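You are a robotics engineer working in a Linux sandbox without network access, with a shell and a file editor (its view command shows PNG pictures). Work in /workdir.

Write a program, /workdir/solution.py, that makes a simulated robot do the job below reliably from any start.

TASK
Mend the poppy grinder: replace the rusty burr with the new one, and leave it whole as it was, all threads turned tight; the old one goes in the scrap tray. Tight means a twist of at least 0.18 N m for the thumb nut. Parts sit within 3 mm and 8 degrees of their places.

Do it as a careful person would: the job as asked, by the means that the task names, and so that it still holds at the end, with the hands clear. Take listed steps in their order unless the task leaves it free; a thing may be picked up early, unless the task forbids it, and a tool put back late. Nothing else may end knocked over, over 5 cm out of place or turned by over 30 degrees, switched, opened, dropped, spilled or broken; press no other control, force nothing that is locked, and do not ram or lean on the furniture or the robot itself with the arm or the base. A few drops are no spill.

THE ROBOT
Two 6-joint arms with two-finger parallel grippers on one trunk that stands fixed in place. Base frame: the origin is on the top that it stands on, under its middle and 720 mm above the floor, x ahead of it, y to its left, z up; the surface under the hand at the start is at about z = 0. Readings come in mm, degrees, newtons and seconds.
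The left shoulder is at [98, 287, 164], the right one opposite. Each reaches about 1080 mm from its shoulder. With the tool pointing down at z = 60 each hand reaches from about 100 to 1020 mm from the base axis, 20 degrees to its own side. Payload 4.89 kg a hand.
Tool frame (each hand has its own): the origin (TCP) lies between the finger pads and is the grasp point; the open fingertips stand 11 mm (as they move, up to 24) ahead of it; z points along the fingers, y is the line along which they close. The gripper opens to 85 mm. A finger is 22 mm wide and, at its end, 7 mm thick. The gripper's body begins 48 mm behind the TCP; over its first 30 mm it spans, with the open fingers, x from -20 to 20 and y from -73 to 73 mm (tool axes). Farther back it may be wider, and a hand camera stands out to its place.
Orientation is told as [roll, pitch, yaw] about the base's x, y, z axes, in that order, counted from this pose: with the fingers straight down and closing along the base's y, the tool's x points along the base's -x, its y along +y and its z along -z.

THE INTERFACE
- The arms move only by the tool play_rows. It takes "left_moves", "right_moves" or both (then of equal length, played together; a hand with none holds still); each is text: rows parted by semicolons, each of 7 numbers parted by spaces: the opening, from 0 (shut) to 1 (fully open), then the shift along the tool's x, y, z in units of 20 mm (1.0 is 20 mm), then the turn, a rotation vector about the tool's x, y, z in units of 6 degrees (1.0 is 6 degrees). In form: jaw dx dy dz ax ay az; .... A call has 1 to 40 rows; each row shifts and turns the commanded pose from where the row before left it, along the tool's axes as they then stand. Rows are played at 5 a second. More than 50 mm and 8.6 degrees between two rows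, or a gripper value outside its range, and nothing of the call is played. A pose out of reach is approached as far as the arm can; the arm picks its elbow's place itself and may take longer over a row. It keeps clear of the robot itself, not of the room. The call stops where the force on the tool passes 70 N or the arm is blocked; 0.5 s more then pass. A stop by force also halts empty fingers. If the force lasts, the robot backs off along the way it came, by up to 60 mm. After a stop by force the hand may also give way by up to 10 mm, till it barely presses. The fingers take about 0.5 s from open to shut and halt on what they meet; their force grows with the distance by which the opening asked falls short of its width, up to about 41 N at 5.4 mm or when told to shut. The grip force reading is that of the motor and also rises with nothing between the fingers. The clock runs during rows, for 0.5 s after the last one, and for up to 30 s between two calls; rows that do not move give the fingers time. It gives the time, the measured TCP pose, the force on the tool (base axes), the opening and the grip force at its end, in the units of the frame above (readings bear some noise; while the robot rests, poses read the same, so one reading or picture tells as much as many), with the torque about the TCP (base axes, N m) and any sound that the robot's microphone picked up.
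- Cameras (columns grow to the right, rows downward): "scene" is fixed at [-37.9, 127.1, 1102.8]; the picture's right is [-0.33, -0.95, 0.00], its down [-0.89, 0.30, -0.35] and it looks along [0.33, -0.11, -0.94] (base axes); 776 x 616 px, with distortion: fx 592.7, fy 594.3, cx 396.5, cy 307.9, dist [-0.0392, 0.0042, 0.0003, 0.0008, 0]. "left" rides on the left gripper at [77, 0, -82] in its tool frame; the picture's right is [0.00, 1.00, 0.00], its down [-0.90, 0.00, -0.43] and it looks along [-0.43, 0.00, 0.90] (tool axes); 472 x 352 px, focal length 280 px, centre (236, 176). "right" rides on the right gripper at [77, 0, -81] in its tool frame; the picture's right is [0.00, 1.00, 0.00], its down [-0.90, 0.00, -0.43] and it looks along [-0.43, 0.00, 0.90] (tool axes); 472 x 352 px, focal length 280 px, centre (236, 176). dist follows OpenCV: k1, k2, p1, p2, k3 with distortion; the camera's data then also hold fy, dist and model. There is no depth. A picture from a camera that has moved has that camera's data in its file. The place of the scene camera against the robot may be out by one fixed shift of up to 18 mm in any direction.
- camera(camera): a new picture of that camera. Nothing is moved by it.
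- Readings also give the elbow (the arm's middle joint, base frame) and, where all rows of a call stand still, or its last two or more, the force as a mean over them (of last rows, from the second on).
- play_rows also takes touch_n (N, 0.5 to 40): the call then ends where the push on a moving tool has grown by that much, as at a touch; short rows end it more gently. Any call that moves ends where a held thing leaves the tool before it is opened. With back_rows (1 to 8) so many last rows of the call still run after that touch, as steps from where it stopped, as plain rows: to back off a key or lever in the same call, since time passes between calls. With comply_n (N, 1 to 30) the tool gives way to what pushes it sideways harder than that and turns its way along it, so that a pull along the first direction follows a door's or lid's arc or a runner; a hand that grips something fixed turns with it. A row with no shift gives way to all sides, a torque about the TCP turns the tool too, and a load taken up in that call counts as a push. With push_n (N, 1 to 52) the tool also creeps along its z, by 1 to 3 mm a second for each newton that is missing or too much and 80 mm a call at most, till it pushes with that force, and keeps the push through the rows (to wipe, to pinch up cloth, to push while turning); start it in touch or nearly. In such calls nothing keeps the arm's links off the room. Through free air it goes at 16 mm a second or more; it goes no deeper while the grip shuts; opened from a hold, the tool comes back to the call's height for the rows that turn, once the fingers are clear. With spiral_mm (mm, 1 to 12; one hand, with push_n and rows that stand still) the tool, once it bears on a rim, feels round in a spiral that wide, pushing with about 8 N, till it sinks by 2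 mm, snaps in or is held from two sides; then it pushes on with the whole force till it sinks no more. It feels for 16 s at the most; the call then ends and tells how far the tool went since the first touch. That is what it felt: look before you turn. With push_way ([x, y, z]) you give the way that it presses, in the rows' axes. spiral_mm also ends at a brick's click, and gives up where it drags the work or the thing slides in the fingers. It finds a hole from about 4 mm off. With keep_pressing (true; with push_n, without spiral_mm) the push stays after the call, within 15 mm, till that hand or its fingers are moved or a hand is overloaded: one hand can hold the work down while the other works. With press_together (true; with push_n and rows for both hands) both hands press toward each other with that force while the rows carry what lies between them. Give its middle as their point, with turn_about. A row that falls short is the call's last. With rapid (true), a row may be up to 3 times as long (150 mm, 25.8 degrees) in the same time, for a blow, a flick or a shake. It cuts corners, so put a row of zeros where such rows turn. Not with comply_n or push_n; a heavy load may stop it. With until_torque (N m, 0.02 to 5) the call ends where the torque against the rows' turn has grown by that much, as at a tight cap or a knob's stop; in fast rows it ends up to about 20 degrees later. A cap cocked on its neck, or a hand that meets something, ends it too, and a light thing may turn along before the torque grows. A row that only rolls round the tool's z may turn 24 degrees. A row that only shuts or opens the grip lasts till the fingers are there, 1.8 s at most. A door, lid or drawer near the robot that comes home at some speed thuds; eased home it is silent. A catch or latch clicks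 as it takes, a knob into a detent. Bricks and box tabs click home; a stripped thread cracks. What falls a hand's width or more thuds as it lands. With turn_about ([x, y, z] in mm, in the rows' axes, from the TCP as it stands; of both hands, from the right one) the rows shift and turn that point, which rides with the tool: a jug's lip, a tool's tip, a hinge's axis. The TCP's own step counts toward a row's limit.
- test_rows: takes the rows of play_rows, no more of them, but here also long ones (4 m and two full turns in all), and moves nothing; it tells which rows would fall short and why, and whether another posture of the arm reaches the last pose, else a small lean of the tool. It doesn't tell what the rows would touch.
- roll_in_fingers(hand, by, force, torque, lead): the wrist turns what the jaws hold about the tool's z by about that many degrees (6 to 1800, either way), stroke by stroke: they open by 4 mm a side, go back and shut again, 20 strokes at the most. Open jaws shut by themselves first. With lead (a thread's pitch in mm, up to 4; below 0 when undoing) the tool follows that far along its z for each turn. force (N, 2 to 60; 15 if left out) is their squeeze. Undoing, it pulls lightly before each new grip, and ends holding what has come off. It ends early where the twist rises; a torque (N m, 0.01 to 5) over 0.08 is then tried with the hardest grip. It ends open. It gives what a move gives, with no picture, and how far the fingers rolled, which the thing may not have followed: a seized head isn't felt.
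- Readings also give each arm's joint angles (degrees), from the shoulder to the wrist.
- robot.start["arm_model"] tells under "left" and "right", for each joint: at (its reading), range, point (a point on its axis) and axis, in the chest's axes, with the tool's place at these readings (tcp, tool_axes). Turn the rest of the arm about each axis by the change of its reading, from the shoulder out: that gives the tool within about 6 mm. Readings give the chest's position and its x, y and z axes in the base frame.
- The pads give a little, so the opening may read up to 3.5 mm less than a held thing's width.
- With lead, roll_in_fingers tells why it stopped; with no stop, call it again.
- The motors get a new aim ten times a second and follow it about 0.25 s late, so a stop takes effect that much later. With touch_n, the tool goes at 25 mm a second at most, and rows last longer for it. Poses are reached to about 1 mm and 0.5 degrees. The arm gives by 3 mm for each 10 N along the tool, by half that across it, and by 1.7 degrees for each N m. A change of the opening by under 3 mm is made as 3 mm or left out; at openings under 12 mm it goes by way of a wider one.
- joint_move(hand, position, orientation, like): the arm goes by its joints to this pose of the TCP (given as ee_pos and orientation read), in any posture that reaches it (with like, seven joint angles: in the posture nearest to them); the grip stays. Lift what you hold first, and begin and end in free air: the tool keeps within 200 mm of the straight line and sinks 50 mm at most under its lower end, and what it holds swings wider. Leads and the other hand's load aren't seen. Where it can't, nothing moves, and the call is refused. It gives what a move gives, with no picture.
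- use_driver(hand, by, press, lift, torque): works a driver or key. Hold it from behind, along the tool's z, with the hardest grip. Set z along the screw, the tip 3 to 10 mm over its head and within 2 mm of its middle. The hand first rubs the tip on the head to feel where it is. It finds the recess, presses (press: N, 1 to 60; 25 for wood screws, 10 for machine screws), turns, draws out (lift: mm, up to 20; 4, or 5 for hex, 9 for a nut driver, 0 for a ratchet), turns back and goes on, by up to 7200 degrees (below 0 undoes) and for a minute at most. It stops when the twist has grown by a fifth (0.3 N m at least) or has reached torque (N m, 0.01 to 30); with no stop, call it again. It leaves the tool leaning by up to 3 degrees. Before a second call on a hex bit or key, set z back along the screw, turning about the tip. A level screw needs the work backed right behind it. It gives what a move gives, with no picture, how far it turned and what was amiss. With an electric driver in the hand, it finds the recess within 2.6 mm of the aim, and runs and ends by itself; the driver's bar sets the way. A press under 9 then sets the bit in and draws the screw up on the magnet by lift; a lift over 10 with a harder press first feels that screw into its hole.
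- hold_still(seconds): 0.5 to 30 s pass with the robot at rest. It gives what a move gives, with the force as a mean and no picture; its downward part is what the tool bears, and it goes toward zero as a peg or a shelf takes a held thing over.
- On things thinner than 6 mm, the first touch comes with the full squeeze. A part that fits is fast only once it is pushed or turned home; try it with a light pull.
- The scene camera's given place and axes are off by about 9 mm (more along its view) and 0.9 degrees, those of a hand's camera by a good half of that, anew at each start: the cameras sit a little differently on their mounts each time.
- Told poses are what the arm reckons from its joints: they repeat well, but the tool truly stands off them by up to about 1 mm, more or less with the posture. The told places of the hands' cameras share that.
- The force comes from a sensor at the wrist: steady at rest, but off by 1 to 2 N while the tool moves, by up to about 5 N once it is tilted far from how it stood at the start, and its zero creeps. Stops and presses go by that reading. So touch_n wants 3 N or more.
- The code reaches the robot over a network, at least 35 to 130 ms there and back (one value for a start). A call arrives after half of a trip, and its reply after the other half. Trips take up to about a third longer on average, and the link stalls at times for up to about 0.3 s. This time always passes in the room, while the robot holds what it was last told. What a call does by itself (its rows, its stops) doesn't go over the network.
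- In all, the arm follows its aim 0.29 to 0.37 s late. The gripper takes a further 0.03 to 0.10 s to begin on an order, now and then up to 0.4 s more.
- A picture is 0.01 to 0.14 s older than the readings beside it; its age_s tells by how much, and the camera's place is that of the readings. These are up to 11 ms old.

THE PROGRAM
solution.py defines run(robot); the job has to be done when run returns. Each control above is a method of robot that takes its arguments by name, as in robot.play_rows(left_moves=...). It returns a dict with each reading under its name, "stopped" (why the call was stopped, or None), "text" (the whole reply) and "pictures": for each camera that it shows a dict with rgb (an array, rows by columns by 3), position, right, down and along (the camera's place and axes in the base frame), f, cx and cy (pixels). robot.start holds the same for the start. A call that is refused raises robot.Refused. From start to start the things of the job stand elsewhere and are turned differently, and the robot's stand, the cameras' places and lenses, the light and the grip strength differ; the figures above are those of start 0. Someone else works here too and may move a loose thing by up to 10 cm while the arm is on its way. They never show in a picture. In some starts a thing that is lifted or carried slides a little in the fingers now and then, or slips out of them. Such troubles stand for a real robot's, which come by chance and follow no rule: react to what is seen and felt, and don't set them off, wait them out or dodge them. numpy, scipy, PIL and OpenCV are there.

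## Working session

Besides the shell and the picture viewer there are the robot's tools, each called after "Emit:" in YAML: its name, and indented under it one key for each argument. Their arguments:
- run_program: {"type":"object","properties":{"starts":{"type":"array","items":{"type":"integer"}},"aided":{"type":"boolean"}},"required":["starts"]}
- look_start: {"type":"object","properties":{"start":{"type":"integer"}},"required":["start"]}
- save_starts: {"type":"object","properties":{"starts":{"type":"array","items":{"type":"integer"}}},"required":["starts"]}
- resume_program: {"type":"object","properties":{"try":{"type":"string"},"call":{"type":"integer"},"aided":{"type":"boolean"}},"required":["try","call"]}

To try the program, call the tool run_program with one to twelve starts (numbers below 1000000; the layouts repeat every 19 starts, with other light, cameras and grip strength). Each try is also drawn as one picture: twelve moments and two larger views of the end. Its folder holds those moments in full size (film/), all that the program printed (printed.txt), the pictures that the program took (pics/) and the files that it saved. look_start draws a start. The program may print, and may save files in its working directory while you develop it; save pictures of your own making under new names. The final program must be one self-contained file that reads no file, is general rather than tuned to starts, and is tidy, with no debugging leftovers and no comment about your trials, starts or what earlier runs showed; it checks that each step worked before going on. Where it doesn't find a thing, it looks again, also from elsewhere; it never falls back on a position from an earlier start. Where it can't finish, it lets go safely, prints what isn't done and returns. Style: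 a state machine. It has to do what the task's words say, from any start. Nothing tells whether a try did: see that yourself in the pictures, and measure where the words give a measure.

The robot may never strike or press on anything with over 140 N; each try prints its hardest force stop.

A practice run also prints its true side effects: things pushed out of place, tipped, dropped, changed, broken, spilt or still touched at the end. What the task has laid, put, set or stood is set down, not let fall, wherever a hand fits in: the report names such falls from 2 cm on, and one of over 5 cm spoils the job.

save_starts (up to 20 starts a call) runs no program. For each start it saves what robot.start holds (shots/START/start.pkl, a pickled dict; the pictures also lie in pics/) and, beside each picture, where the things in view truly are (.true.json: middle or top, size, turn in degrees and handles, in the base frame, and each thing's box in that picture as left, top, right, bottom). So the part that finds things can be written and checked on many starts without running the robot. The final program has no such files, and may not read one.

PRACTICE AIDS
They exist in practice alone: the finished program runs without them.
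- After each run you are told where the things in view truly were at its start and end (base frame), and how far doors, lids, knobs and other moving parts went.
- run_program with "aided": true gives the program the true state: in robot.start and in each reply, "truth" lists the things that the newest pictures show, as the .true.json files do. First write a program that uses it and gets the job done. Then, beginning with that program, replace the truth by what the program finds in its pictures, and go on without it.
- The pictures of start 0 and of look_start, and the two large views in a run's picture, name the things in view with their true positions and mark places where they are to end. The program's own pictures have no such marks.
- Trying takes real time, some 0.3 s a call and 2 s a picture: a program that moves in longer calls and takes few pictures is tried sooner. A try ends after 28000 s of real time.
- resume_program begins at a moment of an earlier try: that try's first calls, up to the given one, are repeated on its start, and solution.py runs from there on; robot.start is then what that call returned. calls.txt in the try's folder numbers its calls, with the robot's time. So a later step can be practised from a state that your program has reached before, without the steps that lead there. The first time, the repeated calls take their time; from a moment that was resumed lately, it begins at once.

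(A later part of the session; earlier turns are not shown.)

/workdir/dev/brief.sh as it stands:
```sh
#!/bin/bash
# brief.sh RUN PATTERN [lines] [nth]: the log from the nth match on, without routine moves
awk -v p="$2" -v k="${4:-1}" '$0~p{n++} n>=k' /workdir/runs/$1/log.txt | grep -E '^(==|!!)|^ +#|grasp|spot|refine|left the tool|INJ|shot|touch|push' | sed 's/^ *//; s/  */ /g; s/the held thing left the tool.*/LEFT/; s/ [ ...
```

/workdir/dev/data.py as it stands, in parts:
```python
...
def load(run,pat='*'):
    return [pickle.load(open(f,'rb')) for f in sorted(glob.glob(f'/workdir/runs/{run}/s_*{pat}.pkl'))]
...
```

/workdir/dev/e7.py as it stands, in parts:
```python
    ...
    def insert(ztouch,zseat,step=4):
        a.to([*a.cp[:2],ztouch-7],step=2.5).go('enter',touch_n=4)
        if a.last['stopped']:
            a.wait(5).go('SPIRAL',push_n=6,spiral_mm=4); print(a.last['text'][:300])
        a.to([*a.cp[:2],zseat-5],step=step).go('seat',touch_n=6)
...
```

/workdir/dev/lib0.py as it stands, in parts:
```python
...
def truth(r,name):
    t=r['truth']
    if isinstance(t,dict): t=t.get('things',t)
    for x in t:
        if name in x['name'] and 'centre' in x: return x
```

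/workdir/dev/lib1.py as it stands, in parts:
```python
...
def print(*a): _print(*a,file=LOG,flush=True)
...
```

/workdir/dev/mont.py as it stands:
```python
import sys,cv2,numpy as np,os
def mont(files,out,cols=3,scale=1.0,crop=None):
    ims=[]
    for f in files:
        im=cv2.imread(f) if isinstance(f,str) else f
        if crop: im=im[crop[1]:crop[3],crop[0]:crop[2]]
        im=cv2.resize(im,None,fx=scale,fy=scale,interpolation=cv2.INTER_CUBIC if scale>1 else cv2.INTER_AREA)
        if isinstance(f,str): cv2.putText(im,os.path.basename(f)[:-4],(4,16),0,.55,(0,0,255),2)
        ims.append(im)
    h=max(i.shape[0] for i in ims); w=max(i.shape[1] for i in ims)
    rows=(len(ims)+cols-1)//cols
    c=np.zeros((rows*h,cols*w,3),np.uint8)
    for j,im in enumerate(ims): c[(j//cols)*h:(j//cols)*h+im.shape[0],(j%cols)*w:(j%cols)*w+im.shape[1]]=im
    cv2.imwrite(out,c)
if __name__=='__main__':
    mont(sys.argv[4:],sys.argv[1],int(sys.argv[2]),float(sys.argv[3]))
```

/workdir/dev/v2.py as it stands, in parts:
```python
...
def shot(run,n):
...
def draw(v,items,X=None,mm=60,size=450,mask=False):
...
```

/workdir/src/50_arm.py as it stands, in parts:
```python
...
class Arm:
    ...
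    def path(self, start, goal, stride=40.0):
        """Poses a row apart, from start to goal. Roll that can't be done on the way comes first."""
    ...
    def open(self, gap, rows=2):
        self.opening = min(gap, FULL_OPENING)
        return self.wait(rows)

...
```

Emit:
run_program:
  starts: [114,118,119,120,122,123,124,125,126,127,128,129]
  aided: true

```text
start 114: the program ran to its end; ended at 1107 s after 661 calls; force stops 0; side effects: none; picture: runs/014_start114/film.png
truly, at the start (base frame, mm): new burr middle [327.0, 272.0, 31.0], turned -41.0 degrees; poppy grinder crank middle [237.0, -1.0, 96.0], turned -94.0 degrees; thrust collar middle [240.0, 41.0, 95.0], turned -94.0 degrees; thumb nut middle [240.0, 40.0, 110.0], turned -94.0 degrees; rusty burr middle [240.0, 40.0, 64.0], turned -94.0 degrees; scrap tray top [406.0, 154.0, 16.0], turned 101.0 degrees; scrap tray middle [406.0, 154.0, 23.0], turned 101.0 degrees; poppy grinder board middle [314.0, 35.0, 6.0], turned -94.0 degrees; poppy grinder middle [235.0, 41.0, 62.0], turned -94.0 degrees
truly, at the end (base frame, mm): new burr middle [240.0, 40.0, 63.0], turned 86.0 degrees; poppy grinder crank middle [236.0, -1.0, 96.0], turned -95.0 degrees; thrust collar middle [240.0, 41.0, 95.0], turned 10.0 degrees; thumb nut middle [240.0, 40.0, 110.0], turned 60.0 degrees; rusty burr middle [406.0, 154.0, 41.0], turned -90.0 degrees; scrap tray top [406.0, 154.0, 16.0], turned 101.0 degrees; poppy grinder middle [235.0, 41.0, 62.0], turned -94.0 degrees; poppy grinder board middle [314.0, 35.0, 6.0], turned -94.0 degrees; scrap tray middle [406.0, 154.0, 23.0], turned 101.0 degrees
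PUT_ASIDE: injected slip
PUT_ASIDE: injected slip
PUT_ASIDE: stopped in row 5 (right hand): the held thing left the tool; the commanded pose is now the measured one
PUT_ASIDE: stopped in row 5 (right hand): the held thing left the tool; the commanded pose is now the measured one
MOUNT: injected slip
START_THREAD: the thumb nut doesn't catch the thread
PUT_ASIDE: there is no firm ground for the thumb nut there
PUT_ASIDE: there is no firm ground for the thumb nut there
MOUNT: stopped in row 15 (right hand): the held thing left the tool; the commanded pose is now the measured one
MOUNT: stopped in row 5 (right hand): the held thing left the tool; the commanded pose is now the measured one
PUT_ASIDE: stopped in row 2 (right hand): the held thing left the tool; the commanded pose is now the measured one
Done: the new burr is in, the thumb nut is tightened to 0.28 N m and the rusty burr is in the scrap tray.
cpu 140

start 118: the program ran to its end; ended at 720 s after 439 calls; force stops 0; side effects: burr leaflet on the floor; picture: runs/014_start118/film.png
truly, at the start (base frame, mm): new burr middle [276.0, 310.0, 31.0], turned -130.0 degrees; poppy grinder crank middle [240.0, 30.0, 96.0], turned -92.0 degrees; thrust collar middle [242.0, 72.0, 95.0], turned -92.0 degrees; thumb nut middle [242.0, 72.0, 110.0], turned -92.0 degrees; rusty burr middle [242.0, 72.0, 64.0], turned -92.0 degrees; scrap tray top [418.0, 220.0, 16.0], turned -92.0 degrees; poppy grinder board middle [317.0, 69.0, 6.0], turned -92.0 degrees; scrap tray middle [418.0, 220.0, 23.0], turned -92.0 degrees; poppy grinder middle [237.0, 72.0, 62.0], turned -92.0 degrees
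truly, at the end (base frame, mm): new burr middle [242.0, 72.0, 63.0], turned -92.0 degrees; poppy grinder crank middle [240.0, 30.0, 96.0], turned -93.0 degrees; thrust collar middle [242.0, 73.0, 95.0], turned -43.0 degrees; thumb nut middle [242.0, 72.0, 110.0], turned 22.0 degrees; rusty burr middle [418.0, 219.0, 41.0], turned -90.0 degrees; scrap tray top [418.0, 221.0, 16.0], turned -92.0 degrees; poppy grinder middle [237.0, 72.0, 62.0], turned -92.0 degrees; poppy grinder board middle [317.0, 69.0, 6.0], turned -92.0 degrees; scrap tray middle [418.0, 221.0, 23.0], turned -92.0 degrees
PUT_ASIDE: injected slip
MOUNT: injected slip
MOUNT: injected slip
PUT_ASIDE: stopped in row 24 (right hand): the arm was blocked (forearm on something outside); the commanded pose is now the measured one
PUT_ASIDE: stopped in row 4 (right hand): the arm was blocked (forearm on something outside); the commanded pose is now the measured one
MOUNT: stopped in row 8 (right hand): the held thing left the tool; the commanded pose is now the measured one
Done: the new burr is in, the thumb nut is tightened to 0.28 N m and the rusty burr is in the scrap tray.
cpu 35

start 119: the program ran to its end; ended at 1075 s after 610 calls; force stops 0; side effects: none; picture: runs/014_start119/film.png
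truly, at the start (base frame, mm): new burr middle [290.0, 255.0, 37.0], turned -40.0 degrees; poppy grinder crank middle [267.0, 45.0, 96.0], turned -94.0 degrees; thrust collar middle [270.0, 87.0, 95.0], turned -94.0 degrees; thumb nut middle [270.0, 87.0, 110.0], turned -94.0 degrees; rusty burr middle [270.0, 87.0, 64.0], turned -94.0 degrees; scrap tray top [450.0, 230.0, 16.0], turned -94.0 degrees; scrap tray middle [450.0, 230.0, 23.0], turned -94.0 degrees; poppy grinder board middle [345.0, 82.0, 6.0], turned -94.0 degrees; poppy grinder middle [265.0, 87.0, 62.0], turned -94.0 degrees
truly, at the end (base frame, mm): new burr middle [270.0, 87.0, 63.0], turned -34.0 degrees; poppy grinder crank middle [267.0, 46.0, 96.0], turned -94.0 degrees; thrust collar middle [271.0, 87.0, 95.0], turned -149.0 degrees; thumb nut middle [270.0, 87.0, 110.0], turned 127.0 degrees; rusty burr middle [451.0, 227.0, 41.0], turned -90.0 degrees; scrap tray top [451.0, 230.0, 16.0], turned -94.0 degrees; poppy grinder middle [265.0, 87.0, 62.0], turned -94.0 degrees; poppy grinder board middle [345.0, 82.0, 6.0], turned -94.0 degrees; scrap tray middle [451.0, 230.0, 23.0], turned -94.0 degrees
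PUT_ASIDE: injected slip
FETCH: there is no way to grip the collar where it lies
FETCH: there is no way to grip the collar where it lies
FETCH: there is no way to grip the collar where it lies
FETCH: there is no way to grip the collar where it lies
FETCH: there is no way to grip the collar where it lies
FETCH: there is no way to grip the collar where it lies
FETCH: there is no way to grip the collar where it lies
FETCH: there is no way to grip the collar where it lies
FETCH: there is no way to grip the collar where it lies
FETCH: the fingers met something on their way to the collar
PUT_ASIDE: stopped in row 7 (right hand): the held thing left the tool; the commanded pose is now the measured one
MOUNT: stopped in row 6 (right hand): the held thing left the tool; the commanded pose is now the measured one
MOUNT: injected slip
MOUNT: stopped in row 7 (right hand): the held thing left the tool; the commanded pose is now the measured one
MOUNT: injected slip
TAKE_OFF: the fingers missed the crank
Done: the new burr is in, the thumb nut is tightened to 0.28 N m and the rusty burr is in the scrap tray.
cpu 141

start 120: the program ran to its end; ended at 600 s after 373 calls; force stops 0; side effects: none; picture: runs/014_start120/film.png
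truly, at the start (base frame, mm): new burr middle [219.0, 282.0, 37.0], turned -51.0 degrees; poppy grinder crank middle [166.0, 60.0, 96.0], turned -85.0 degrees; thrust collar middle [163.0, 101.0, 95.0], turned -85.0 degrees; thumb nut middle [163.0, 101.0, 110.0], turned -85.0 degrees; rusty burr middle [163.0, 101.0, 64.0], turned -85.0 degrees; scrap tray top [320.0, 269.0, 16.0], turned -85.0 degrees; poppy grinder board middle [238.0, 107.0, 6.0], turned -85.0 degrees; poppy grinder middle [158.0, 101.0, 62.0], turned -85.0 degrees; scrap tray middle [320.0, 269.0, 23.0], turned -85.0 degrees
truly, at the end (base frame, mm): new burr middle [219.0, 282.0, 37.0], turned -51.0 degrees; poppy grinder crank middle [361.0, 94.0, 31.0], turned -90.0 degrees; thrust collar middle [286.0, 116.0, 19.0], turned -83.0 degrees; thumb nut middle [187.0, 102.0, 77.0], turned -79.0 degrees; rusty burr middle [163.0, 101.0, 64.0], turned -84.0 degrees; scrap tray top [320.0, 271.0, 16.0], turned -86.0 degrees; scrap tray middle [320.0, 271.0, 23.0], turned -86.0 degrees; poppy grinder board middle [238.0, 107.0, 6.0], turned -85.0 degrees; poppy grinder middle [158.0, 101.0, 62.0], turned -85.0 degrees
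PUT_ASIDE: injected slip
PUT_ASIDE: injected slip
PUT_ASIDE: stopped in row 7 (right hand): the held thing left the tool; the commanded pose is now the measured one
FETCH: the arm fell short of its aim
FETCH: the arm fell short of its aim
FETCH: the arm fell short of its aim
FETCH: the arm fell short of its aim
FETCH: the arm fell short of its aim
FETCH: the arm fell short of its aim
FETCH: the arm fell short of its aim
FETCH: the arm fell short of its aim
FETCH: the thumb nut is nowhere to be seen
Not done: the new burr is not in its place; the crank is not in its place; the collar is not in its place; the thumb nut is not in its place; the thumb nut is not tightened; the rusty burr is not in the scrap tray.
cpu 77

start 122: the program ran to its end; ended at 491 s after 275 calls; force stops 0; side effects: none; picture: runs/014_start122/film.png
truly, at the start (base frame, mm): new burr middle [254.0, 254.0, 37.0], turned 43.0 degrees; poppy grinder crank middle [248.0, 9.0, 96.0], turned -90.0 degrees; thrust collar middle [248.0, 50.0, 95.0], turned -90.0 degrees; thumb nut middle [248.0, 50.0, 110.0], turned -90.0 degrees; rusty burr middle [248.0, 50.0, 64.0], turned -90.0 degrees; poppy grinder leaflet middle [546.0, -414.0, 133.0], turned -93.0 degrees; poppy grinder board middle [323.0, 50.0, 6.0], turned -90.0 degrees; scrap tray middle [419.0, 205.0, 23.0], turned -90.0 degrees; poppy grinder middle [243.0, 50.0, 62.0], turned -90.0 degrees
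truly, at the end (base frame, mm): new burr middle [252.0, 82.0, 83.0], turned -7.0 degrees; rusty burr middle [417.0, 201.0, 41.0], turned -69.0 degrees; poppy grinder middle [244.0, 49.0, 62.0], turned -90.0 degrees; poppy grinder leaflet middle [546.0, -414.0, 133.0], turned -93.0 degrees; poppy grinder board middle [324.0, 50.0, 6.0], turned -90.0 degrees
SCRAP: injected slip
MOUNT: injected slip
TAKE_STOCK: the new burr is nowhere to be seen
Not done: the new burr is not in its place; the crank is not in its place; the collar is not in its place; the thumb nut is not in its place; the thumb nut is not tightened.
cpu 77

start 123: the program ran to its end; ended at 887 s after 468 calls; force stops 0; side effects: none; picture: runs/014_start123/film.png
truly, at the start (base frame, mm): new burr middle [301.0, 231.0, 37.0], turned -73.0 degrees; poppy grinder crank middle [236.0, 21.0, 96.0], turned -84.0 degrees; thumb nut middle [231.0, 62.0, 110.0], turned -84.0 degrees; rusty burr middle [231.0, 62.0, 64.0], turned -84.0 degrees; scrap tray top [383.0, 235.0, 16.0], turned -84.0 degrees; scrap tray middle [383.0, 235.0, 23.0], turned -84.0 degrees; poppy grinder board middle [306.0, 70.0, 6.0], turned -84.0 degrees; poppy grinder middle [226.0, 61.0, 62.0], turned -84.0 degrees
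truly, at the end (base frame, mm): new burr middle [231.0, 62.0, 63.0], turned 35.0 degrees; poppy grinder crank middle [234.0, 21.0, 96.0], turned -86.0 degrees; thumb nut middle [231.0, 62.0, 110.0], turned -28.0 degrees; rusty burr middle [383.0, 235.0, 41.0], turned -90.0 degrees; scrap tray top [383.0, 235.0, 16.0], turned -84.0 degrees; poppy grinder middle [226.0, 61.0, 62.0], turned -84.0 degrees; poppy grinder board middle [306.0, 70.0, 6.0], turned -84.0 degrees; scrap tray middle [383.0, 235.0, 23.0], turned -84.0 degrees
PUT_ASIDE: injected slip
MOUNT: injected slip
FETCH: the fingers met something on their way to the crank
PUT_ASIDE: stopped in row 6 (right hand): the held thing left the tool; the commanded pose is now the measured one
FETCH: the crank has slipped
MOUNT: injected slip
Done: the new burr is in, the thumb nut is tightened to 0.28 N m and the rusty burr is in the scrap tray.
cpu 157

start 124: the program ran to its end; ended at 1726 s after 779 calls; force stops 0; side effects: none; picture: runs/014_start124/film.png
truly, at the start (base frame, mm): new burr middle [356.0, 327.0, 37.0], turned 142.0 degrees; poppy grinder crank middle [293.0, 114.0, 96.0], turned -90.0 degrees; thrust collar middle [293.0, 156.0, 95.0], turned -90.0 degrees; thumb nut middle [293.0, 156.0, 110.0], turned -90.0 degrees; rusty burr middle [293.0, 156.0, 64.0], turned -90.0 degrees; scrap tray top [463.0, 311.0, 16.0], turned -90.0 degrees; poppy grinder board middle [368.0, 156.0, 6.0], turned -90.0 degrees; poppy grinder middle [288.0, 156.0, 62.0], turned -90.0 degrees; scrap tray middle [463.0, 311.0, 23.0], turned -90.0 degrees; poppy grinder leaflet middle [610.0, -310.0, 133.0], turned -95.0 degrees
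truly, at the end (base frame, mm): new burr middle [294.0, 156.0, 63.0], turned -150.0 degrees; poppy grinder crank middle [294.0, 115.0, 96.0], turned -91.0 degrees; thumb nut middle [294.0, 156.0, 110.0], turned -22.0 degrees; rusty burr middle [464.0, 310.0, 41.0], turned -90.0 degrees; scrap tray top [463.0, 313.0, 16.0], turned -90.0 degrees; poppy grinder middle [289.0, 156.0, 62.0], turned -90.0 degrees; poppy grinder board middle [369.0, 156.0, 6.0], turned -90.0 degrees; scrap tray middle [463.0, 313.0, 23.0], turned -90.0 degrees
PUT_ASIDE: injected slip
FETCH: the fingers missed the crank
FETCH: the fingers missed the crank
FETCH: the fingers missed the crank
FETCH: the arm fell short of its aim
RECOVER: the arm fell short of its aim
FETCH: the fingers met something on their way to the crank
FETCH: the fingers missed the crank
FETCH: the fingers missed the crank
MOUNT: injected slip
MOUNT: injected slip
Done: the new burr is in, the thumb nut is tightened to 0.28 N m and the rusty burr is in the scrap tray.
cpu 535

start 125: the program ran to its end; ended at 861 s after 455 calls; force stops 0; side effects: none; picture: runs/014_start125/film.png
truly, at the start (base frame, mm): new burr middle [231.0, 289.0, 37.0], turned 61.0 degrees; poppy grinder crank middle [288.0, 112.0, 96.0], turned -87.0 degrees; thrust collar middle [285.0, 154.0, 95.0], turned -87.0 degrees; thumb nut middle [285.0, 154.0, 110.0], turned -87.0 degrees; rusty burr middle [285.0, 154.0, 64.0], turned -87.0 degrees; scrap tray top [403.0, 316.0, 16.0], turned -113.0 degrees; poppy grinder middle [280.0, 153.0, 62.0], turned -87.0 degrees; poppy grinder board middle [360.0, 158.0, 6.0], turned -87.0 degrees; scrap tray middle [403.0, 316.0, 23.0], turned -113.0 degrees
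truly, at the end (base frame, mm): new burr middle [285.0, 154.0, 63.0], turned -27.0 degrees; poppy grinder crank middle [286.0, 112.0, 96.0], turned -88.0 degrees; thrust collar middle [286.0, 154.0, 95.0], turned -71.0 degrees; thumb nut middle [285.0, 153.0, 110.0], turned -43.0 degrees; rusty burr middle [403.0, 315.0, 41.0], turned -89.0 degrees; scrap tray top [403.0, 316.0, 16.0], turned -113.0 degrees; poppy grinder middle [280.0, 153.0, 62.0], turned -87.0 degrees; poppy grinder board middle [360.0, 158.0, 6.0], turned -87.0 degrees; scrap tray middle [403.0, 316.0, 23.0], turned -113.0 degrees
PUT_ASIDE: injected slip
MOUNT: injected slip
PUT_ASIDE: the arm fell short of its aim
MOUNT: injected slip
Done: the new burr is in, the thumb nut is tightened to 0.28 N m and the rusty burr is in the scrap tray.
cpu 120

start 126: the program ran to its end; ended at 635 s after 338 calls; force stops 0; side effects: none; picture: runs/014_start126/film.png
truly, at the start (base frame, mm): new burr middle [292.0, 236.0, 31.0], turned 4.0 degrees; poppy grinder crank middle [207.0, -38.0, 96.0], turned -94.0 degrees; thrust collar middle [210.0, 3.0, 95.0], turned -94.0 degrees; thumb nut middle [210.0, 3.0, 110.0], turned -94.0 degrees; rusty burr middle [210.0, 3.0, 64.0], turned -94.0 degrees; scrap tray top [391.0, 145.0, 16.0], turned -94.0 degrees; poppy grinder board middle [284.0, -2.0, 6.0], turned -94.0 degrees; scrap tray middle [391.0, 145.0, 23.0], turned -94.0 degrees; poppy grinder middle [205.0, 4.0, 62.0], turned -94.0 degrees
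truly, at the end (base frame, mm): new burr middle [209.0, 4.0, 63.0], turned 25.0 degrees; poppy grinder crank middle [205.0, -38.0, 96.0], turned -95.0 degrees; thrust collar middle [210.0, 4.0, 95.0], turned -79.0 degrees; thumb nut middle [209.0, 3.0, 110.0], turned 14.0 degrees; rusty burr middle [390.0, 145.0, 31.0], turned -80.0 degrees; scrap tray top [390.0, 146.0, 16.0], turned -95.0 degrees; poppy grinder middle [204.0, 4.0, 62.0], turned -94.0 degrees; poppy grinder board middle [284.0, -2.0, 6.0], turned -94.0 degrees; scrap tray middle [390.0, 146.0, 23.0], turned -95.0 degrees
PUT_ASIDE: injected slip
SCRAP: injected slip
MOUNT: injected slip
Done: the new burr is in, the thumb nut is tightened to 0.28 N m and the rusty burr is in the scrap tray.
cpu 50

start 127: the program ran to its end; ended at 634 s after 353 calls; force stops 0; side effects: none; picture: runs/014_start127/film.png
truly, at the start (base frame, mm): poppy grinder crank middle [212.0, 54.0, 96.0], turned -87.0 degrees; thrust collar middle [210.0, 96.0, 95.0], turned -87.0 degrees; thumb nut middle [210.0, 96.0, 110.0], turned -87.0 degrees; rusty burr middle [210.0, 96.0, 64.0], turned -87.0 degrees; scrap tray top [372.0, 259.0, 16.0], turned -87.0 degrees; poppy grinder board middle [285.0, 99.0, 6.0], turned -87.0 degrees; scrap tray middle [372.0, 259.0, 23.0], turned -87.0 degrees; poppy grinder middle [205.0, 96.0, 62.0], turned -87.0 degrees; poppy grinder leaflet middle [547.0, -362.0, 133.0], turned -81.0 degrees
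truly, at the end (base frame, mm): new burr middle [210.0, 96.0, 63.0], turned -27.0 degrees; poppy grinder crank middle [212.0, 54.0, 96.0], turned -87.0 degrees; thrust collar middle [210.0, 96.0, 95.0], turned -174.0 degrees; thumb nut middle [210.0, 96.0, 110.0], turned -11.0 degrees; rusty burr middle [368.0, 255.0, 41.0], turned -88.0 degrees; scrap tray top [372.0, 259.0, 16.0], turned -87.0 degrees; poppy grinder middle [205.0, 95.0, 62.0], turned -87.0 degrees; poppy grinder board middle [285.0, 99.0, 6.0], turned -87.0 degrees; scrap tray middle [372.0, 259.0, 23.0], turned -87.0 degrees
PUT_ASIDE: injected slip
SCRAP: injected slip
MOUNT: injected slip
MOUNT: stopped in row 11 (right hand): the held thing left the tool; the commanded pose is now the measured one
Done: the new burr is in, the thumb nut is tightened to 0.28 N m and the rusty burr is in the scrap tray.
cpu 58

start 128: the program ran to its end; ended at 1118 s after 667 calls; force stops 0; side effects: none; picture: runs/014_start128/film.png
truly, at the start (base frame, mm): new burr middle [132.0, 184.0, 37.0], turned -67.0 degrees; poppy grinder crank middle [157.0, -6.0, 96.0], turned -93.0 degrees; thrust collar middle [159.0, 36.0, 95.0], turned -93.0 degrees; thumb nut middle [159.0, 36.0, 110.0], turned -93.0 degrees; rusty burr middle [159.0, 36.0, 64.0], turned -93.0 degrees; scrap tray top [276.0, 249.0, 16.0], turned -14.0 degrees; poppy grinder board middle [234.0, 32.0, 6.0], turned -93.0 degrees; scrap tray middle [276.0, 249.0, 23.0], turned -14.0 degrees; poppy grinder middle [154.0, 36.0, 62.0], turned -93.0 degrees
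truly, at the end (base frame, mm): new burr middle [159.0, 36.0, 63.0], turned -153.0 degrees; poppy grinder crank middle [156.0, -5.0, 96.0], turned -94.0 degrees; thrust collar middle [159.0, 37.0, 95.0], turned -120.0 degrees; thumb nut middle [159.0, 36.0, 110.0], turned -109.0 degrees; rusty burr middle [273.0, 235.0, 41.0], turned -90.0 degrees; scrap tray top [277.0, 249.0, 16.0], turned -14.0 degrees; poppy grinder middle [154.0, 36.0, 62.0], turned -93.0 degrees; poppy grinder board middle [234.0, 32.0, 6.0], turned -93.0 degrees; scrap tray middle [277.0, 249.0, 23.0], turned -14.0 degrees
PUT_ASIDE: injected slip
MOUNT: injected slip
FETCH: the arm fell short of its aim
FETCH: the arm fell short of its aim
FETCH: the arm fell short of its aim
FETCH: the arm fell short of its aim
FETCH: the arm fell short of its aim
FETCH: the arm fell short of its aim
FETCH: the arm fell short of its aim
FETCH: the arm fell short of its aim
FETCH: the arm fell short of its aim
FETCH: the arm fell short of its aim
FETCH: the arm fell short of its aim
FETCH: the arm fell short of its aim
FETCH: the arm fell short of its aim
FETCH: the arm fell short of its aim
FETCH: the arm fell short of its aim
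FETCH: the arm fell short of its aim
FETCH: the arm fell short of its aim
FETCH: stopped in row 3 (right hand): the arm was blocked (arm near the robot's body); the commanded pose is now the measured one
FETCH: there is no way to grip the new burr where it lies
FETCH: there is no way to grip the new burr where it lies
FETCH: there is no way to grip the new burr where it lies
FETCH: the arm fell short of its aim
FETCH: there is no way to grip the new burr where it lies
FETCH: the arm fell short of its aim
MOUNT: injected slip
Done: the new burr is in, the thumb nut is tightened to 0.28 N m and the rusty burr is in the scrap tray.
cpu 153

start 129: the program ran to its end; ended at 697 s after 407 calls; force stops 0; side effects: none; picture: runs/014_start129/film.png
truly, at the start (base frame, mm): new burr middle [285.0, 187.0, 37.0], turned -168.0 degrees; poppy grinder crank middle [265.0, 34.0, 96.0], turned -91.0 degrees; thrust collar middle [266.0, 76.0, 95.0], turned -91.0 degrees; thumb nut middle [266.0, 75.0, 110.0], turned -91.0 degrees; rusty burr middle [266.0, 75.0, 64.0], turned -91.0 degrees; scrap tray top [437.0, 229.0, 16.0], turned -91.0 degrees; scrap tray middle [437.0, 229.0, 23.0], turned -91.0 degrees; poppy grinder board middle [341.0, 75.0, 6.0], turned -91.0 degrees; poppy grinder middle [261.0, 75.0, 62.0], turned -91.0 degrees; poppy grinder leaflet middle [591.0, -431.0, 133.0], turned -91.0 degrees
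truly, at the end (base frame, mm): new burr middle [335.0, 217.0, 37.0], turned -175.0 degrees; poppy grinder crank middle [416.0, 70.0, 31.0], turned -150.0 degrees; thrust collar middle [284.0, 75.0, 73.0], turned -121.0 degrees; thumb nut middle [273.0, 50.0, 74.0], turned 87.0 degrees; rusty burr middle [265.0, 75.0, 64.0], turned -89.0 degrees; scrap tray top [437.0, 228.0, 16.0], turned -91.0 degrees; poppy grinder middle [261.0, 75.0, 62.0], turned -91.0 degrees; poppy grinder board middle [341.0, 74.0, 6.0], turned -91.0 degrees; scrap tray middle [437.0, 228.0, 23.0], turned -91.0 degrees
PUT_ASIDE: injected slip
PUT_ASIDE: injected slip
TAKE_OFF: the fingers met something on their way to the crank
FETCH: there is no way to grip the collar where it lies
FETCH: there is no way to grip the collar where it lies
FETCH: there is no way to grip the collar where it lies
FETCH: there is no way to grip the collar where it lies
FETCH: there is no way to grip the collar where it lies
FETCH: there is no way to grip the collar where it lies
FETCH: there is no way to grip the collar where it lies
FETCH: there is no way to grip the collar where it lies
FETCH: there is no way to grip the collar where it lies
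FETCH: there is no way to grip the collar where it lies
FETCH: there is no way to grip the collar where it lies
FETCH: there is no way to grip the collar where it lies
FETCH: there is no way to grip the collar where it lies
FETCH: there is no way to grip the collar where it lies
FETCH: there is no way to grip the collar where it lies
FETCH: there is no way to grip the collar where it lies
FETCH: there is no way to grip the collar where it lies
FETCH: there is no way to grip the collar where it lies
FETCH: there is no way to grip the collar where it lies
FETCH: the fingers missed the collar
FETCH: there is no way to grip the collar where it lies
FETCH: there is no way to grip the collar where it lies
FETCH: there is no way to grip the collar where it lies
FETCH: there is no way to grip the collar where it lies
FETCH: the fingers missed the collar
FETCH: there is no way to grip the collar where it lies
FETCH: there is no way to grip the collar where it lies
Not done: the new burr is not in its place; the crank is not in its place; the collar is not in its place; the thumb nut is not in its place; the thumb nut is not tightened; the rusty burr is not in the scrap tray.
cpu 150
```

```bash
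cd /workdir && grep -n -B7 -A7 -m1 "forearm" runs/014_start118/log.txt | cut -c1-150 | sed 's/  */ /g'; python3 - <<'E'
import json,glob,numpy as np
for k in range(19):
    T={}
    for f in glob.glob(f'shots/{k}/**/*.true.json',recursive=True):
        d=json.load(open(f)); d=d if isinstance(d,list) else d.get('things',d)
        for t in d:
            if 'centre' in t: T[t['name']]=t
    g=T.get('poppy grinder'); 
    for n,t in T.items():
        if 'leaflet' in n or 'stand' in n: print(k,n,t['centre'],t['size'],t['yaw'],t.get('foot_top_z'),g and g['centre'])
E
```

```text
501-311 486.9 r7 257.6 76.1 95.7 | 0.0 -34.7 26.2 | F -1.7 -2.0 0.8 | Tz 0.08 | g 51.1 touch_n=7 
502-312 488.5 r1 257.6 75.8 96.8 | -0.1 -34.8 26.2 | F -1.0 -2.5 3.1 | Tz 0.06 | g 30.0 
503-313 490.1 r5 257.4 76.1 110.2 | 0.0 -34.8 26.2 | F -1.5 -1.4 0.8 | Tz 0.03 | g 30.0 
504- # nut 263.0 79.0 91.0 yaw -65.0 tilt 87 [70.0, 111.0]
505-314 shot 92
506- spot_in_hand thumb nut 269.1 81.7 91.4 yaw -154.1 tilt 87.3 s 0.48 e 0.42 c 0.58 v 0.72 err -1.1 -0.9 0.7 0.1s
507-== put_aside thumb nut
508:315 496.6 r24 440.7 -1.5 110.2 | 1.3 51.0 -28.9 | F 3.0 0.4 -0.7 | Tz 0.13 | g 30.0 the arm was blocked (forearm on somethin 
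509-!! PUT_ASIDE: stopped in row 24 (right hand): the arm was blocked (forearm on something outside); the commanded pose is now the measured one
510-== recover thumb nut
511-316 498.2 r5 440.8 -1.4 135.2 | 1.3 51.1 -28.9 | F 2.9 1.3 -1.4 | Tz 0.2 | g 30.0 touch_n=20 
512-== put_aside thumb nut
513-317 499.9 r5 445.5 -0.7 91.8 | 2.2 51.0 -28.0 | F 2.4 1.6 -1.3 | Tz 0.2 | g 30.0 the arm was blocked (forearm on somethin 
514-!! PUT_ASIDE: stopped in row 4 (right hand): the arm was blocked (forearm on something outside); the commanded pose is now the measured one
515-== recover thumb nut
1 poppy grinder leaflet [500.0, -451.0, 133.0] [420.0, 193.0, 265.0] -103.0 [0.0, 265.0] [303.0, 96.0, 62.0]
7 poppy grinder leaflet [492.0, -440.0, 133.0] [420.0, 193.0, 265.0] -104.0 [0.0, 265.0] [253.0, 75.0, 62.0]
8 poppy grinder leaflet [546.0, -414.0, 133.0] [420.0, 193.0, 265.0] -93.0 [0.0, 265.0] None
9 poppy grinder leaflet [580.0, -399.0, 133.0] [420.0, 193.0, 265.0] -83.0 [0.0, 265.0] [226.0, 61.0, 62.0]
```

View /workdir/runs/014_start118/film.png

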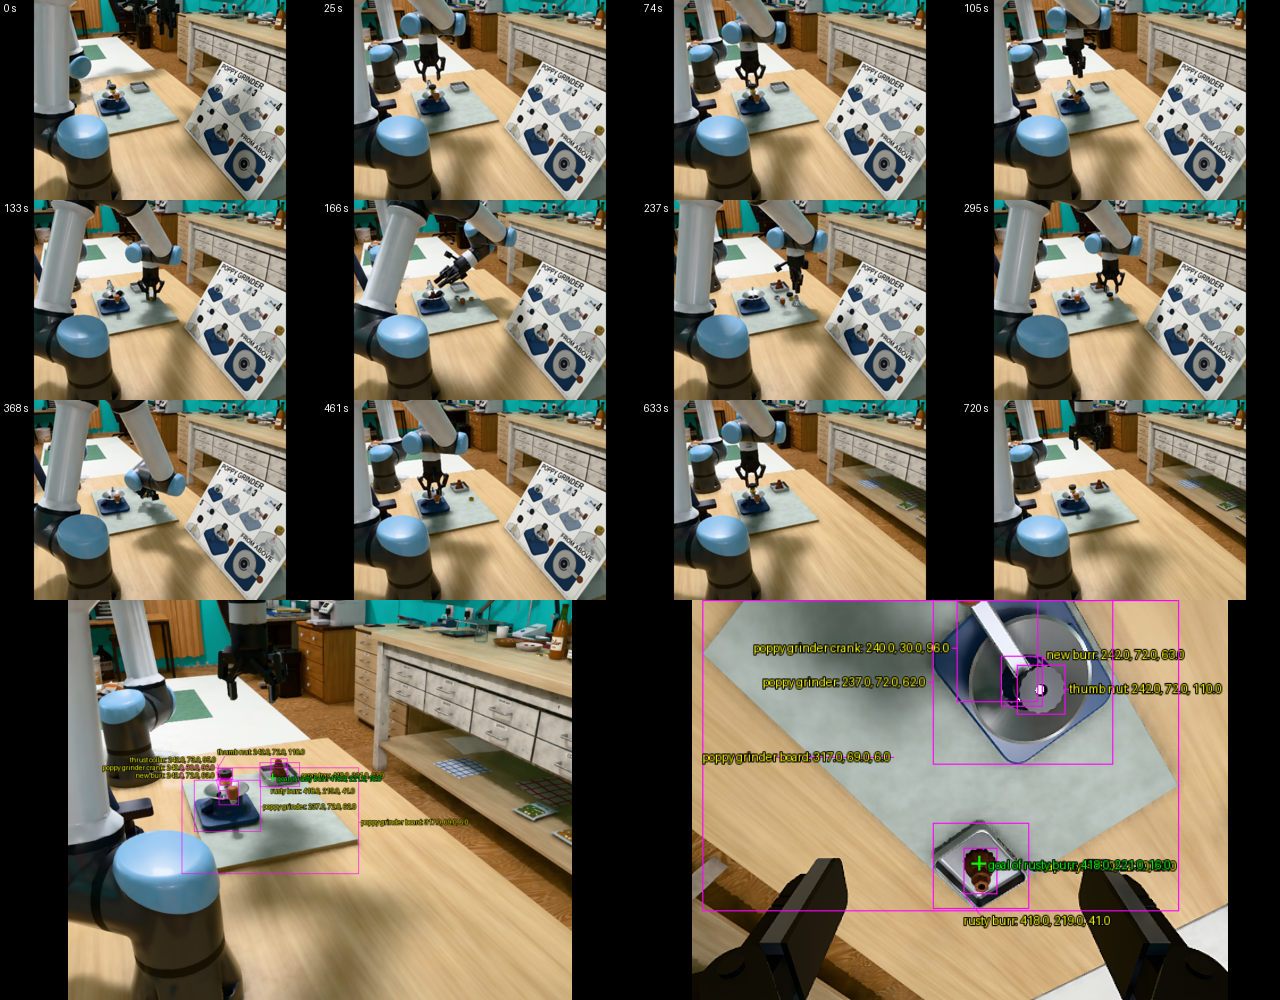

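```bash
cd /workdir && for s in 120 128 125 124; do echo "== $s"; grep -B2 "fell short\|near the robot" runs/014_start$s/log.txt | grep -v '^!!\|^--\|spot\|refine\|shot' | sed 's/  */ /g; s/| F.*| g/g/' | cut -c1-100 | head -14; done; grep '# new' runs/014_start128/log.txt | sed -n 3,6p;  grep '# ' runs/014_start120/log.txt | tail -5
```

```text
== 120
 grasp thumb nut w 31 lean 15->35 cost 29 spare 20 aside 0.0 0.0 0.0
203 354.0 r12 -92.7 -69.0 300.3 | -0.1 0.0 45.3 g 51.1 
 grasp thumb nut w 31 lean 5->-5 cost 90 spare 20 aside 0.0 0.0 0.0
209 361.5 r13 -73.4 -58.1 293.6 | -0.3 0.0 31.1 g 51.1 
 grasp thumb nut w 31 lean 0->50 cost 36 spare 20 aside 0.0 0.0 0.0
215 369.0 r11 -72.4 -58.2 298.6 | -0.5 -0.1 32.2 g 51.1 
 grasp thumb nut w 31 lean 10->10 cost 91 spare 20 aside 0.0 0.0 0.0
221 377.4 r12 -72.4 -58.2 303.1 | -0.5 -0.1 30.5 g 51.1 
 grasp thumb nut w 31 lean 15->43 cost 53 spare 20 aside 0.0 0.0 0.0
227 384.4 r11 -70.3 -55.3 307.3 | -0.5 -0.1 37.9 g 51.1 
 grasp thumb nut w 31 lean 15->44 cost 33 spare 20 aside 0.0 0.0 0.0
233 392.1 r11 -69.8 -55.9 311.6 | -0.5 -0.1 40.5 g 51.1 
 grasp thumb nut w 31 lean 0->49 cost 36 spare 20 aside 0.0 0.0 0.0
239 399.2 r11 -69.3 -55.9 316.3 | -0.5 -0.1 47.1 g 51.1 
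== 128
 grasp new burr w 24 lean 0->0 cost 70 spare 20 aside 0.0 0.0 0.0
221 405.0 r14 -48.1 -78.7 297.9 | -0.2 0.0 37.0 g 43.3 
 grasp new burr w 24 lean 0->0 cost 70 spare 20 aside 0.0 0.0 0.0
227 410.8 r14 -48.3 -78.7 302.6 | -0.2 0.0 37.0 g 44.0 
 grasp new burr w 24 lean 0->0 cost 70 spare 20 aside 0.0 0.0 0.0
233 418.3 r14 -48.1 -78.6 307.9 | -0.2 0.0 37.0 g 43.5 
 grasp new burr w 24 lean 0->0 cost 70 spare 20 aside 0.0 0.0 0.0
239 425.5 r15 -48.2 -78.9 312.7 | -0.2 0.0 36.9 g 43.3 
 grasp new burr w 24 lean 15->15 cost 72 spare 20 aside 0.0 0.0 0.0
245 433.0 r15 -48.1 -78.7 317.7 | -0.2 0.0 36.9 g 44.0 
 grasp new burr w 24 lean 10->10 cost 71 spare 20 aside 0.0 0.0 0.0
251 440.4 r15 -48.1 -78.7 318.8 | -0.2 0.0 36.9 g 44.0 
 grasp new burr w 24 lean 0->0 cost 70 spare 20 aside 0.0 0.0 0.0
257 447.8 r15 -48.1 -78.7 318.8 | -0.2 0.0 36.9 g 44.0 
== 125
== put_aside new burr
280 520.2 r23 204.1 281.6 128.6 | 0.1 59.9 28.4 g 22.1 
== 124
280 664.1 r3 740.4 89.3 70.4 | 0.2 -5.4 0.9 g 42.8 
281 666.2 r7 742.7 90.4 48.4 | 0.5 -6.0 0.7 g 42.8 touch_n=7 
== recover crank
282 668.6 r7 741.3 88.8 105.3 | 0.1 -5.1 0.8 g 62.9 
        # new 152.0 65.0 83.0 yaw -156.0 tilt 85 [53.0, 113.0]
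        # new 151.0 65.0 98.0 yaw -157.0 tilt 86 [68.0, 128.0]
        # new 151.0 162.0 63.0 yaw -80.0 tilt 86 [34.0, 93.0]
        # new 143.0 165.0 27.0 yaw -129.0 tilt 105 [-5.0, 59.0]
        # collar 328.0 204.0 38.0 yaw -96.0 tilt 90 [22.0, 54.0]
        # collar 314.0 159.0 23.0 yaw -105.0 tilt 90 [7.0, 39.0]
        # collar 314.0 159.0 38.0 yaw -105.0 tilt 90 [23.0, 54.0]
        # collar 286.0 116.0 45.0 yaw -83.0 tilt 0 [38.0, 51.0]
        # collar 286.0 116.0 19.0 yaw -83.0 tilt 0 [12.0, 25.0]
```

```bash
cd /workdir && dev/brief.sh 014_start124 INJ 24 1 | grep -v '== recover\|== take_stock\|on_post'; grep 'refine crank' runs/014_start124/log.txt | sed 's/^ *//' | cut -c1-120 | head -16; echo; dev/brief.sh 014_start122 INJ 18 2 | grep -v '== recover\|== take_stock\|on_post'
```

```text
INJECTED hopper
!! PUT_ASIDE: injected slip
# crank 361.0 90.0 20.0 yaw -138.0 tilt 164 [-13.0, 54.0]
[20] spot crank 322.0 138.5 88.4 yaw 139.5 tilt 170.4 s 0.47 e 0.25 c 0.90 v 1.00 err -38.5 11.1 43.4 dyaw -82.5
[21] spot crank 254.2 112.8 40.1 yaw -55.3 tilt 73.0 s 0.59 e 0.40 c 0.92 v 1.00 err -68.6 -0.4 25.7 dyaw 82.7
[22] spot crank 246.1 90.2 39.7 yaw -14.8 tilt 93.7 s 0.50 e 0.33 c 0.90 v 1.00 err -77.1 -23.3 13.0 dyaw 123.2
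[23] spot crank 322.5 156.5 85.0 yaw 107.6 tilt 170.6 s 0.46 e 0.26 c 0.88 v 0.99 err -42.6 23.4 52.7 dyaw -114.4
[24] spot crank 351.9 145.2 40.8 yaw -92.4 tilt 90.0 s 0.51 e 0.31 c 0.89 v 0.65 err -29.8 15.3 20.8 dyaw 45.6
[25] spot crank 269.2 119.2 26.9 yaw -33.4 tilt 97.0 s 0.43 e 0.40 c 0.77 v 0.95 err -65.8 -7.1 2.1 dyaw 104.6
[26] spot crank 250.4 113.1 40.1 yaw -54.5 tilt 73.0 s 0.57 e 0.38 c 0.91 v 1.00 err -72.1 0.5 25.7 dyaw 83.5
[27] spot crank 403.8 106.5 27.2 yaw -133.7 tilt 90.0 s 0.52 e 0.35 c 0.82 v 1.00 err 0.9 0.1 7.2 dyaw 4.3
[28] spot crank 394.2 119.3 30.5 yaw 38.0 tilt 153.3 s 0.51 e 0.56 c 0.54 v 1.00 err 0.1 -1.0 11.8 dyaw 176.0
[29] refine crank 396.0 121.1 27.0 yaw 43.0 tilt 162.4 s 0.65 e 0.69 c 0.70 v 1.00 err 2.3 0.9 1.2 dyaw -179.0
[30] spot collar 417.3 150.9 12.0 yaw 0.0 tilt 0.0 s 0.72 e 0.78 c 0.63 v 1.00 err 0.3 -0.1 -0.7
== fetch crank
[31] spot crank 395.5 121.4 26.3 yaw 32.1 tilt 161.0 s 0.78 e 0.71 c 0.99 v 1.00 err 1.7 1.0 1.5 dyaw 170.1
[32] refine crank 395.8 121.0 27.5 yaw 45.3 tilt 162.8 s 0.66 e 0.70 c 0.70 v 1.00 err 2.1 0.7 1.4 dyaw -176.7
grasp crank w 22 lean 10->-10 cost 71 spare 20 aside 0.0 0.0 0.0
103 243.0 r7 328.2 58.5 48.9 | 0.1 -10.0 44.4 | F 1.3 -0.8 2.9 | Tz 0.01 | g 43.1 touch_n=7 
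# crank 362.0 90.0 34.0 yaw -137.0 tilt 164 [1.0, 68.0]
refine crank 396.0 121.1 27.0 yaw 43.0 tilt 162.4 s 0.65 e 0.69 c 0.70 v 1.00 err 2.3 0.9 1.2 dyaw -179.0 0.1s
refine crank 395.8 121.0 27.5 yaw 45.3 tilt 162.8 s 0.66 e 0.70 c 0.70 v 1.00 err 2.1 0.7 1.4 dyaw -176.7 0.1s
refine crank 713.7 152.7 14.5 yaw -89.1 tilt 73.0 s 0.58 e 0.45 c 0.83 v 1.00 err 291.5 18.2 -0.9 dyaw 92.9 0.1s
refine crank 720.7 55.7 15.2 yaw 90.1 tilt 90.0 s 0.51 e 0.40 c 0.73 v 1.00 err 298.6 2.5 -5.8 dyaw -87.9 0.1s
refine crank 720.6 55.5 15.2 yaw 90.3 tilt 90.0 s 0.53 e 0.31 c 0.90 v 1.00 err 298.4 2.3 -5.8 dyaw -87.7 0.1s
refine crank 714.2 19.7 14.5 yaw 89.2 tilt 73.0 s 0.50 e 0.36 c 0.76 v 1.00 err 291.9 -33.8 -0.9 dyaw -88.8 0.1s
refine crank 713.8 19.8 14.5 yaw 89.1 tilt 73.0 s 0.32 e 0.23 c 0.51 v 1.00 err 291.6 -33.7 -0.9 dyaw -88.9 0.1s
refine crank 713.9 69.8 14.5 yaw 89.4 tilt 73.0 s 0.51 e 0.45 c 0.65 v 1.00 err 291.5 16.3 -0.9 dyaw -88.6 0.1s
refine crank 724.6 88.1 14.5 yaw 87.7 tilt 73.0 s 0.50 e 0.33 c 0.82 v 1.00 err 303.4 34.0 -0.9 dyaw -90.3 0.1s
refine crank 724.8 87.9 14.5 yaw 89.2 tilt 73.0 s 0.36 e 0.25 c 0.58 v 1.00 err 302.5 34.4 -0.9 dyaw -88.8 0.1s
refine crank 714.0 29.5 14.5 yaw 89.1 tilt 73.0 s 0.48 e 0.37 c 0.68 v 1.00 err 291.8 -24.1 -0.9 dyaw -88.9 0.1s
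refine crank 713.5 31.6 14.5 yaw 89.0 tilt 73.0 s 0.33 e 0.24 c 0.52 v 1.00 err 291.4 -22.0 -0.9 dyaw -89.0 0.1s
refine crank 714.0 73.7 14.5 yaw 89.3 tilt 73.0 s 0.57 e 0.45 c 0.79 v 1.00 err 291.7 20.2 -0.9 dyaw -88.7 0.1s
refine crank 714.0 15.7 14.5 yaw 89.2 tilt 73.0 s 0.42 e 0.37 c 0.55 v 1.00 err 291.7 -37.8 -0.9 dyaw -88.8 0.1s
refine crank 713.7 16.0 14.5 yaw 89.1 tilt 73.0 s 0.34 e 0.26 c 0.52 v 1.00 err 291.4 -37.6 -0.9 dyaw -88.9 0.1s
refine crank 714.0 68.9 14.5 yaw 89.4 tilt 73.0 s 0.53 e 0.43 c 0.72 v 1.00 err 291.6 15.5 -0.9 dyaw -88.6 0.1s

INJECTED hopper
!! MOUNT: injected slip
# new 252.0 82.0 83.0 yaw -7.0 tilt 75 [53.0, 113.0]
[43] spot new burr 246.1 47.7 57.6 yaw 26.3 tilt 18.1 s 0.48 e 0.32 c 0.82 v 0.78 err 1.2 -31.5 -2.0 dyaw -26.7
[44] spot new burr 198.8 23.0 25.6 yaw 54.2 tilt 0.0 s 0.40 e 0.19 c 0.73 v 0.86 err -53.2 -59.0 -32.8 dyaw 1.2
[45] spot new burr 239.0 51.0 67.2 yaw 111.6 tilt 16.5 s 0.47 e 0.23 c 0.91 v 0.97 err -15.9 -24.7 7.8 dyaw -1.4
[46] spot new burr 237.2 37.3 70.3 yaw 107.4 tilt 35.6 s 0.45 e 0.22 c 0.91 v 0.96 err -18.3 -30.8 7.2 dyaw -5.6
[47] spot new burr 4.8 -19.2 22.4 yaw 158.5 tilt 105.0 s 0.44 e 0.34 c 0.64 v 1.00 err -269.3 -92.5 -66.9 dyaw -14.5
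[48] spot new burr 304.6 7.6 48.0 yaw -178.4 tilt 105.0 s 0.49 e 0.45 c 0.59 v 0.70 err 28.9 -75.1 -41.3 dyaw 8.6
[49] spot new burr 257.2 16.0 81.0 yaw -156.4 tilt 15.1 s 0.43 e 0.21 c 0.85 v 0.89 err -0.1 -69.5 21.7 dyaw -29.4
[50] spot new burr 107.5 364.7 -0.0 yaw 16.9 tilt 0.0 s 0.44 e 0.30 c 0.65 v 0.98 err -144.5 282.7 -58.5 dyaw 23.9
[51] spot new burr 198.4 14.9 25.6 yaw 13.5 tilt 0.0 s 0.41 e 0.19 c 0.75 v 0.98 err -53.6 -67.1 -32.9 dyaw 20.5
[52] spot new burr 438.9 169.4 16.0 yaw 56.3 tilt 0.0 s 0.48 e 0.16 c 0.96 v 0.93 err 186.9 87.4 -42.4 dyaw 3.3
[53] spot new burr 443.5 161.9 16.0 yaw -1.2 tilt 0.0 s 0.47 e 0.18 c 0.91 v 1.00 err 191.5 79.9 -42.4 dyaw 5.8
```

```bash
cd /workdir && dev/brief.sh 014_start124 'grasp crank' 14 1 | tail -10;  cat > tmp/a5.py <<'E'
import sys; sys.path.insert(0,'dev')
from v2 import *
ims=[]
for arg in sys.argv[1:]:
    run,name,mm,*ns=arg.split(',')
    name={'nut':'thumb nut','collar':'thrust collar','crank':'poppy grinder crank','old':'rusty burr','new':'new burr','tray':'scrap tray'}[name]
    for n in map(int,ns):
        b,v=shot(run,n); X=v.truth[name]['centre'] if name in v.truth else X
        ims.append(draw(v,[],X,int(mm),300,True))
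mont(ims,'tmp/o.png',4)
E
python3 tmp/a5.py 014_start122,new,60,41,42,43,45 014_start124,crank,80,35,36,37,38
```

```text
== put_aside crank
# crank 441.0 94.0 48.0 yaw 178.0 tilt 164 [15.0, 82.0]
[34] spot_in_hand crank 486.8 92.7 56.2 yaw -3.7 tilt 163.5 s 0.75 e 0.61 c 0.96 v 0.87 err 1.4 -0.4 1.5 dyaw 178.3
110 251.9 r8 394.9 94.8 49.1 | 0.1 -10.1 0.3 | F 0.8 0.0 1.0 | Tz -0.03 | g 23.6 touch_n=4 the force on the tool changed by as much 
# crank 441.0 94.0 21.0 yaw 178.0 tilt 164 [-13.0, 54.0]
[35] spot crank 487.9 91.9 28.9 yaw -2.8 tilt 153.6 s 0.48 e 0.51 c 0.54 v 1.00 err 1.9 -0.9 9.0 dyaw 179.2
[36] spot crank 487.8 91.7 29.2 yaw -2.8 tilt 154.0 s 0.49 e 0.52 c 0.53 v 1.00 err 1.8 -1.0 9.0 dyaw 179.2
[37] spot crank 310.5 62.5 26.5 yaw 1.4 tilt 73.0 s 0.52 e 0.44 c 0.70 v 1.00 err -90.2 -12.3 11.1 dyaw -176.6
[38] spot crank 306.7 64.0 26.5 yaw 0.8 tilt 73.0 s 0.52 e 0.30 c 0.89 v 1.00 err -93.8 -11.3 11.1 dyaw -177.2
[39] spot crank 324.9 179.2 88.8 yaw -7.4 tilt 127.9 s 0.40 e 0.30 c 0.69 v 1.00 err -115.9 41.0 76.2 dyaw 174.6
```

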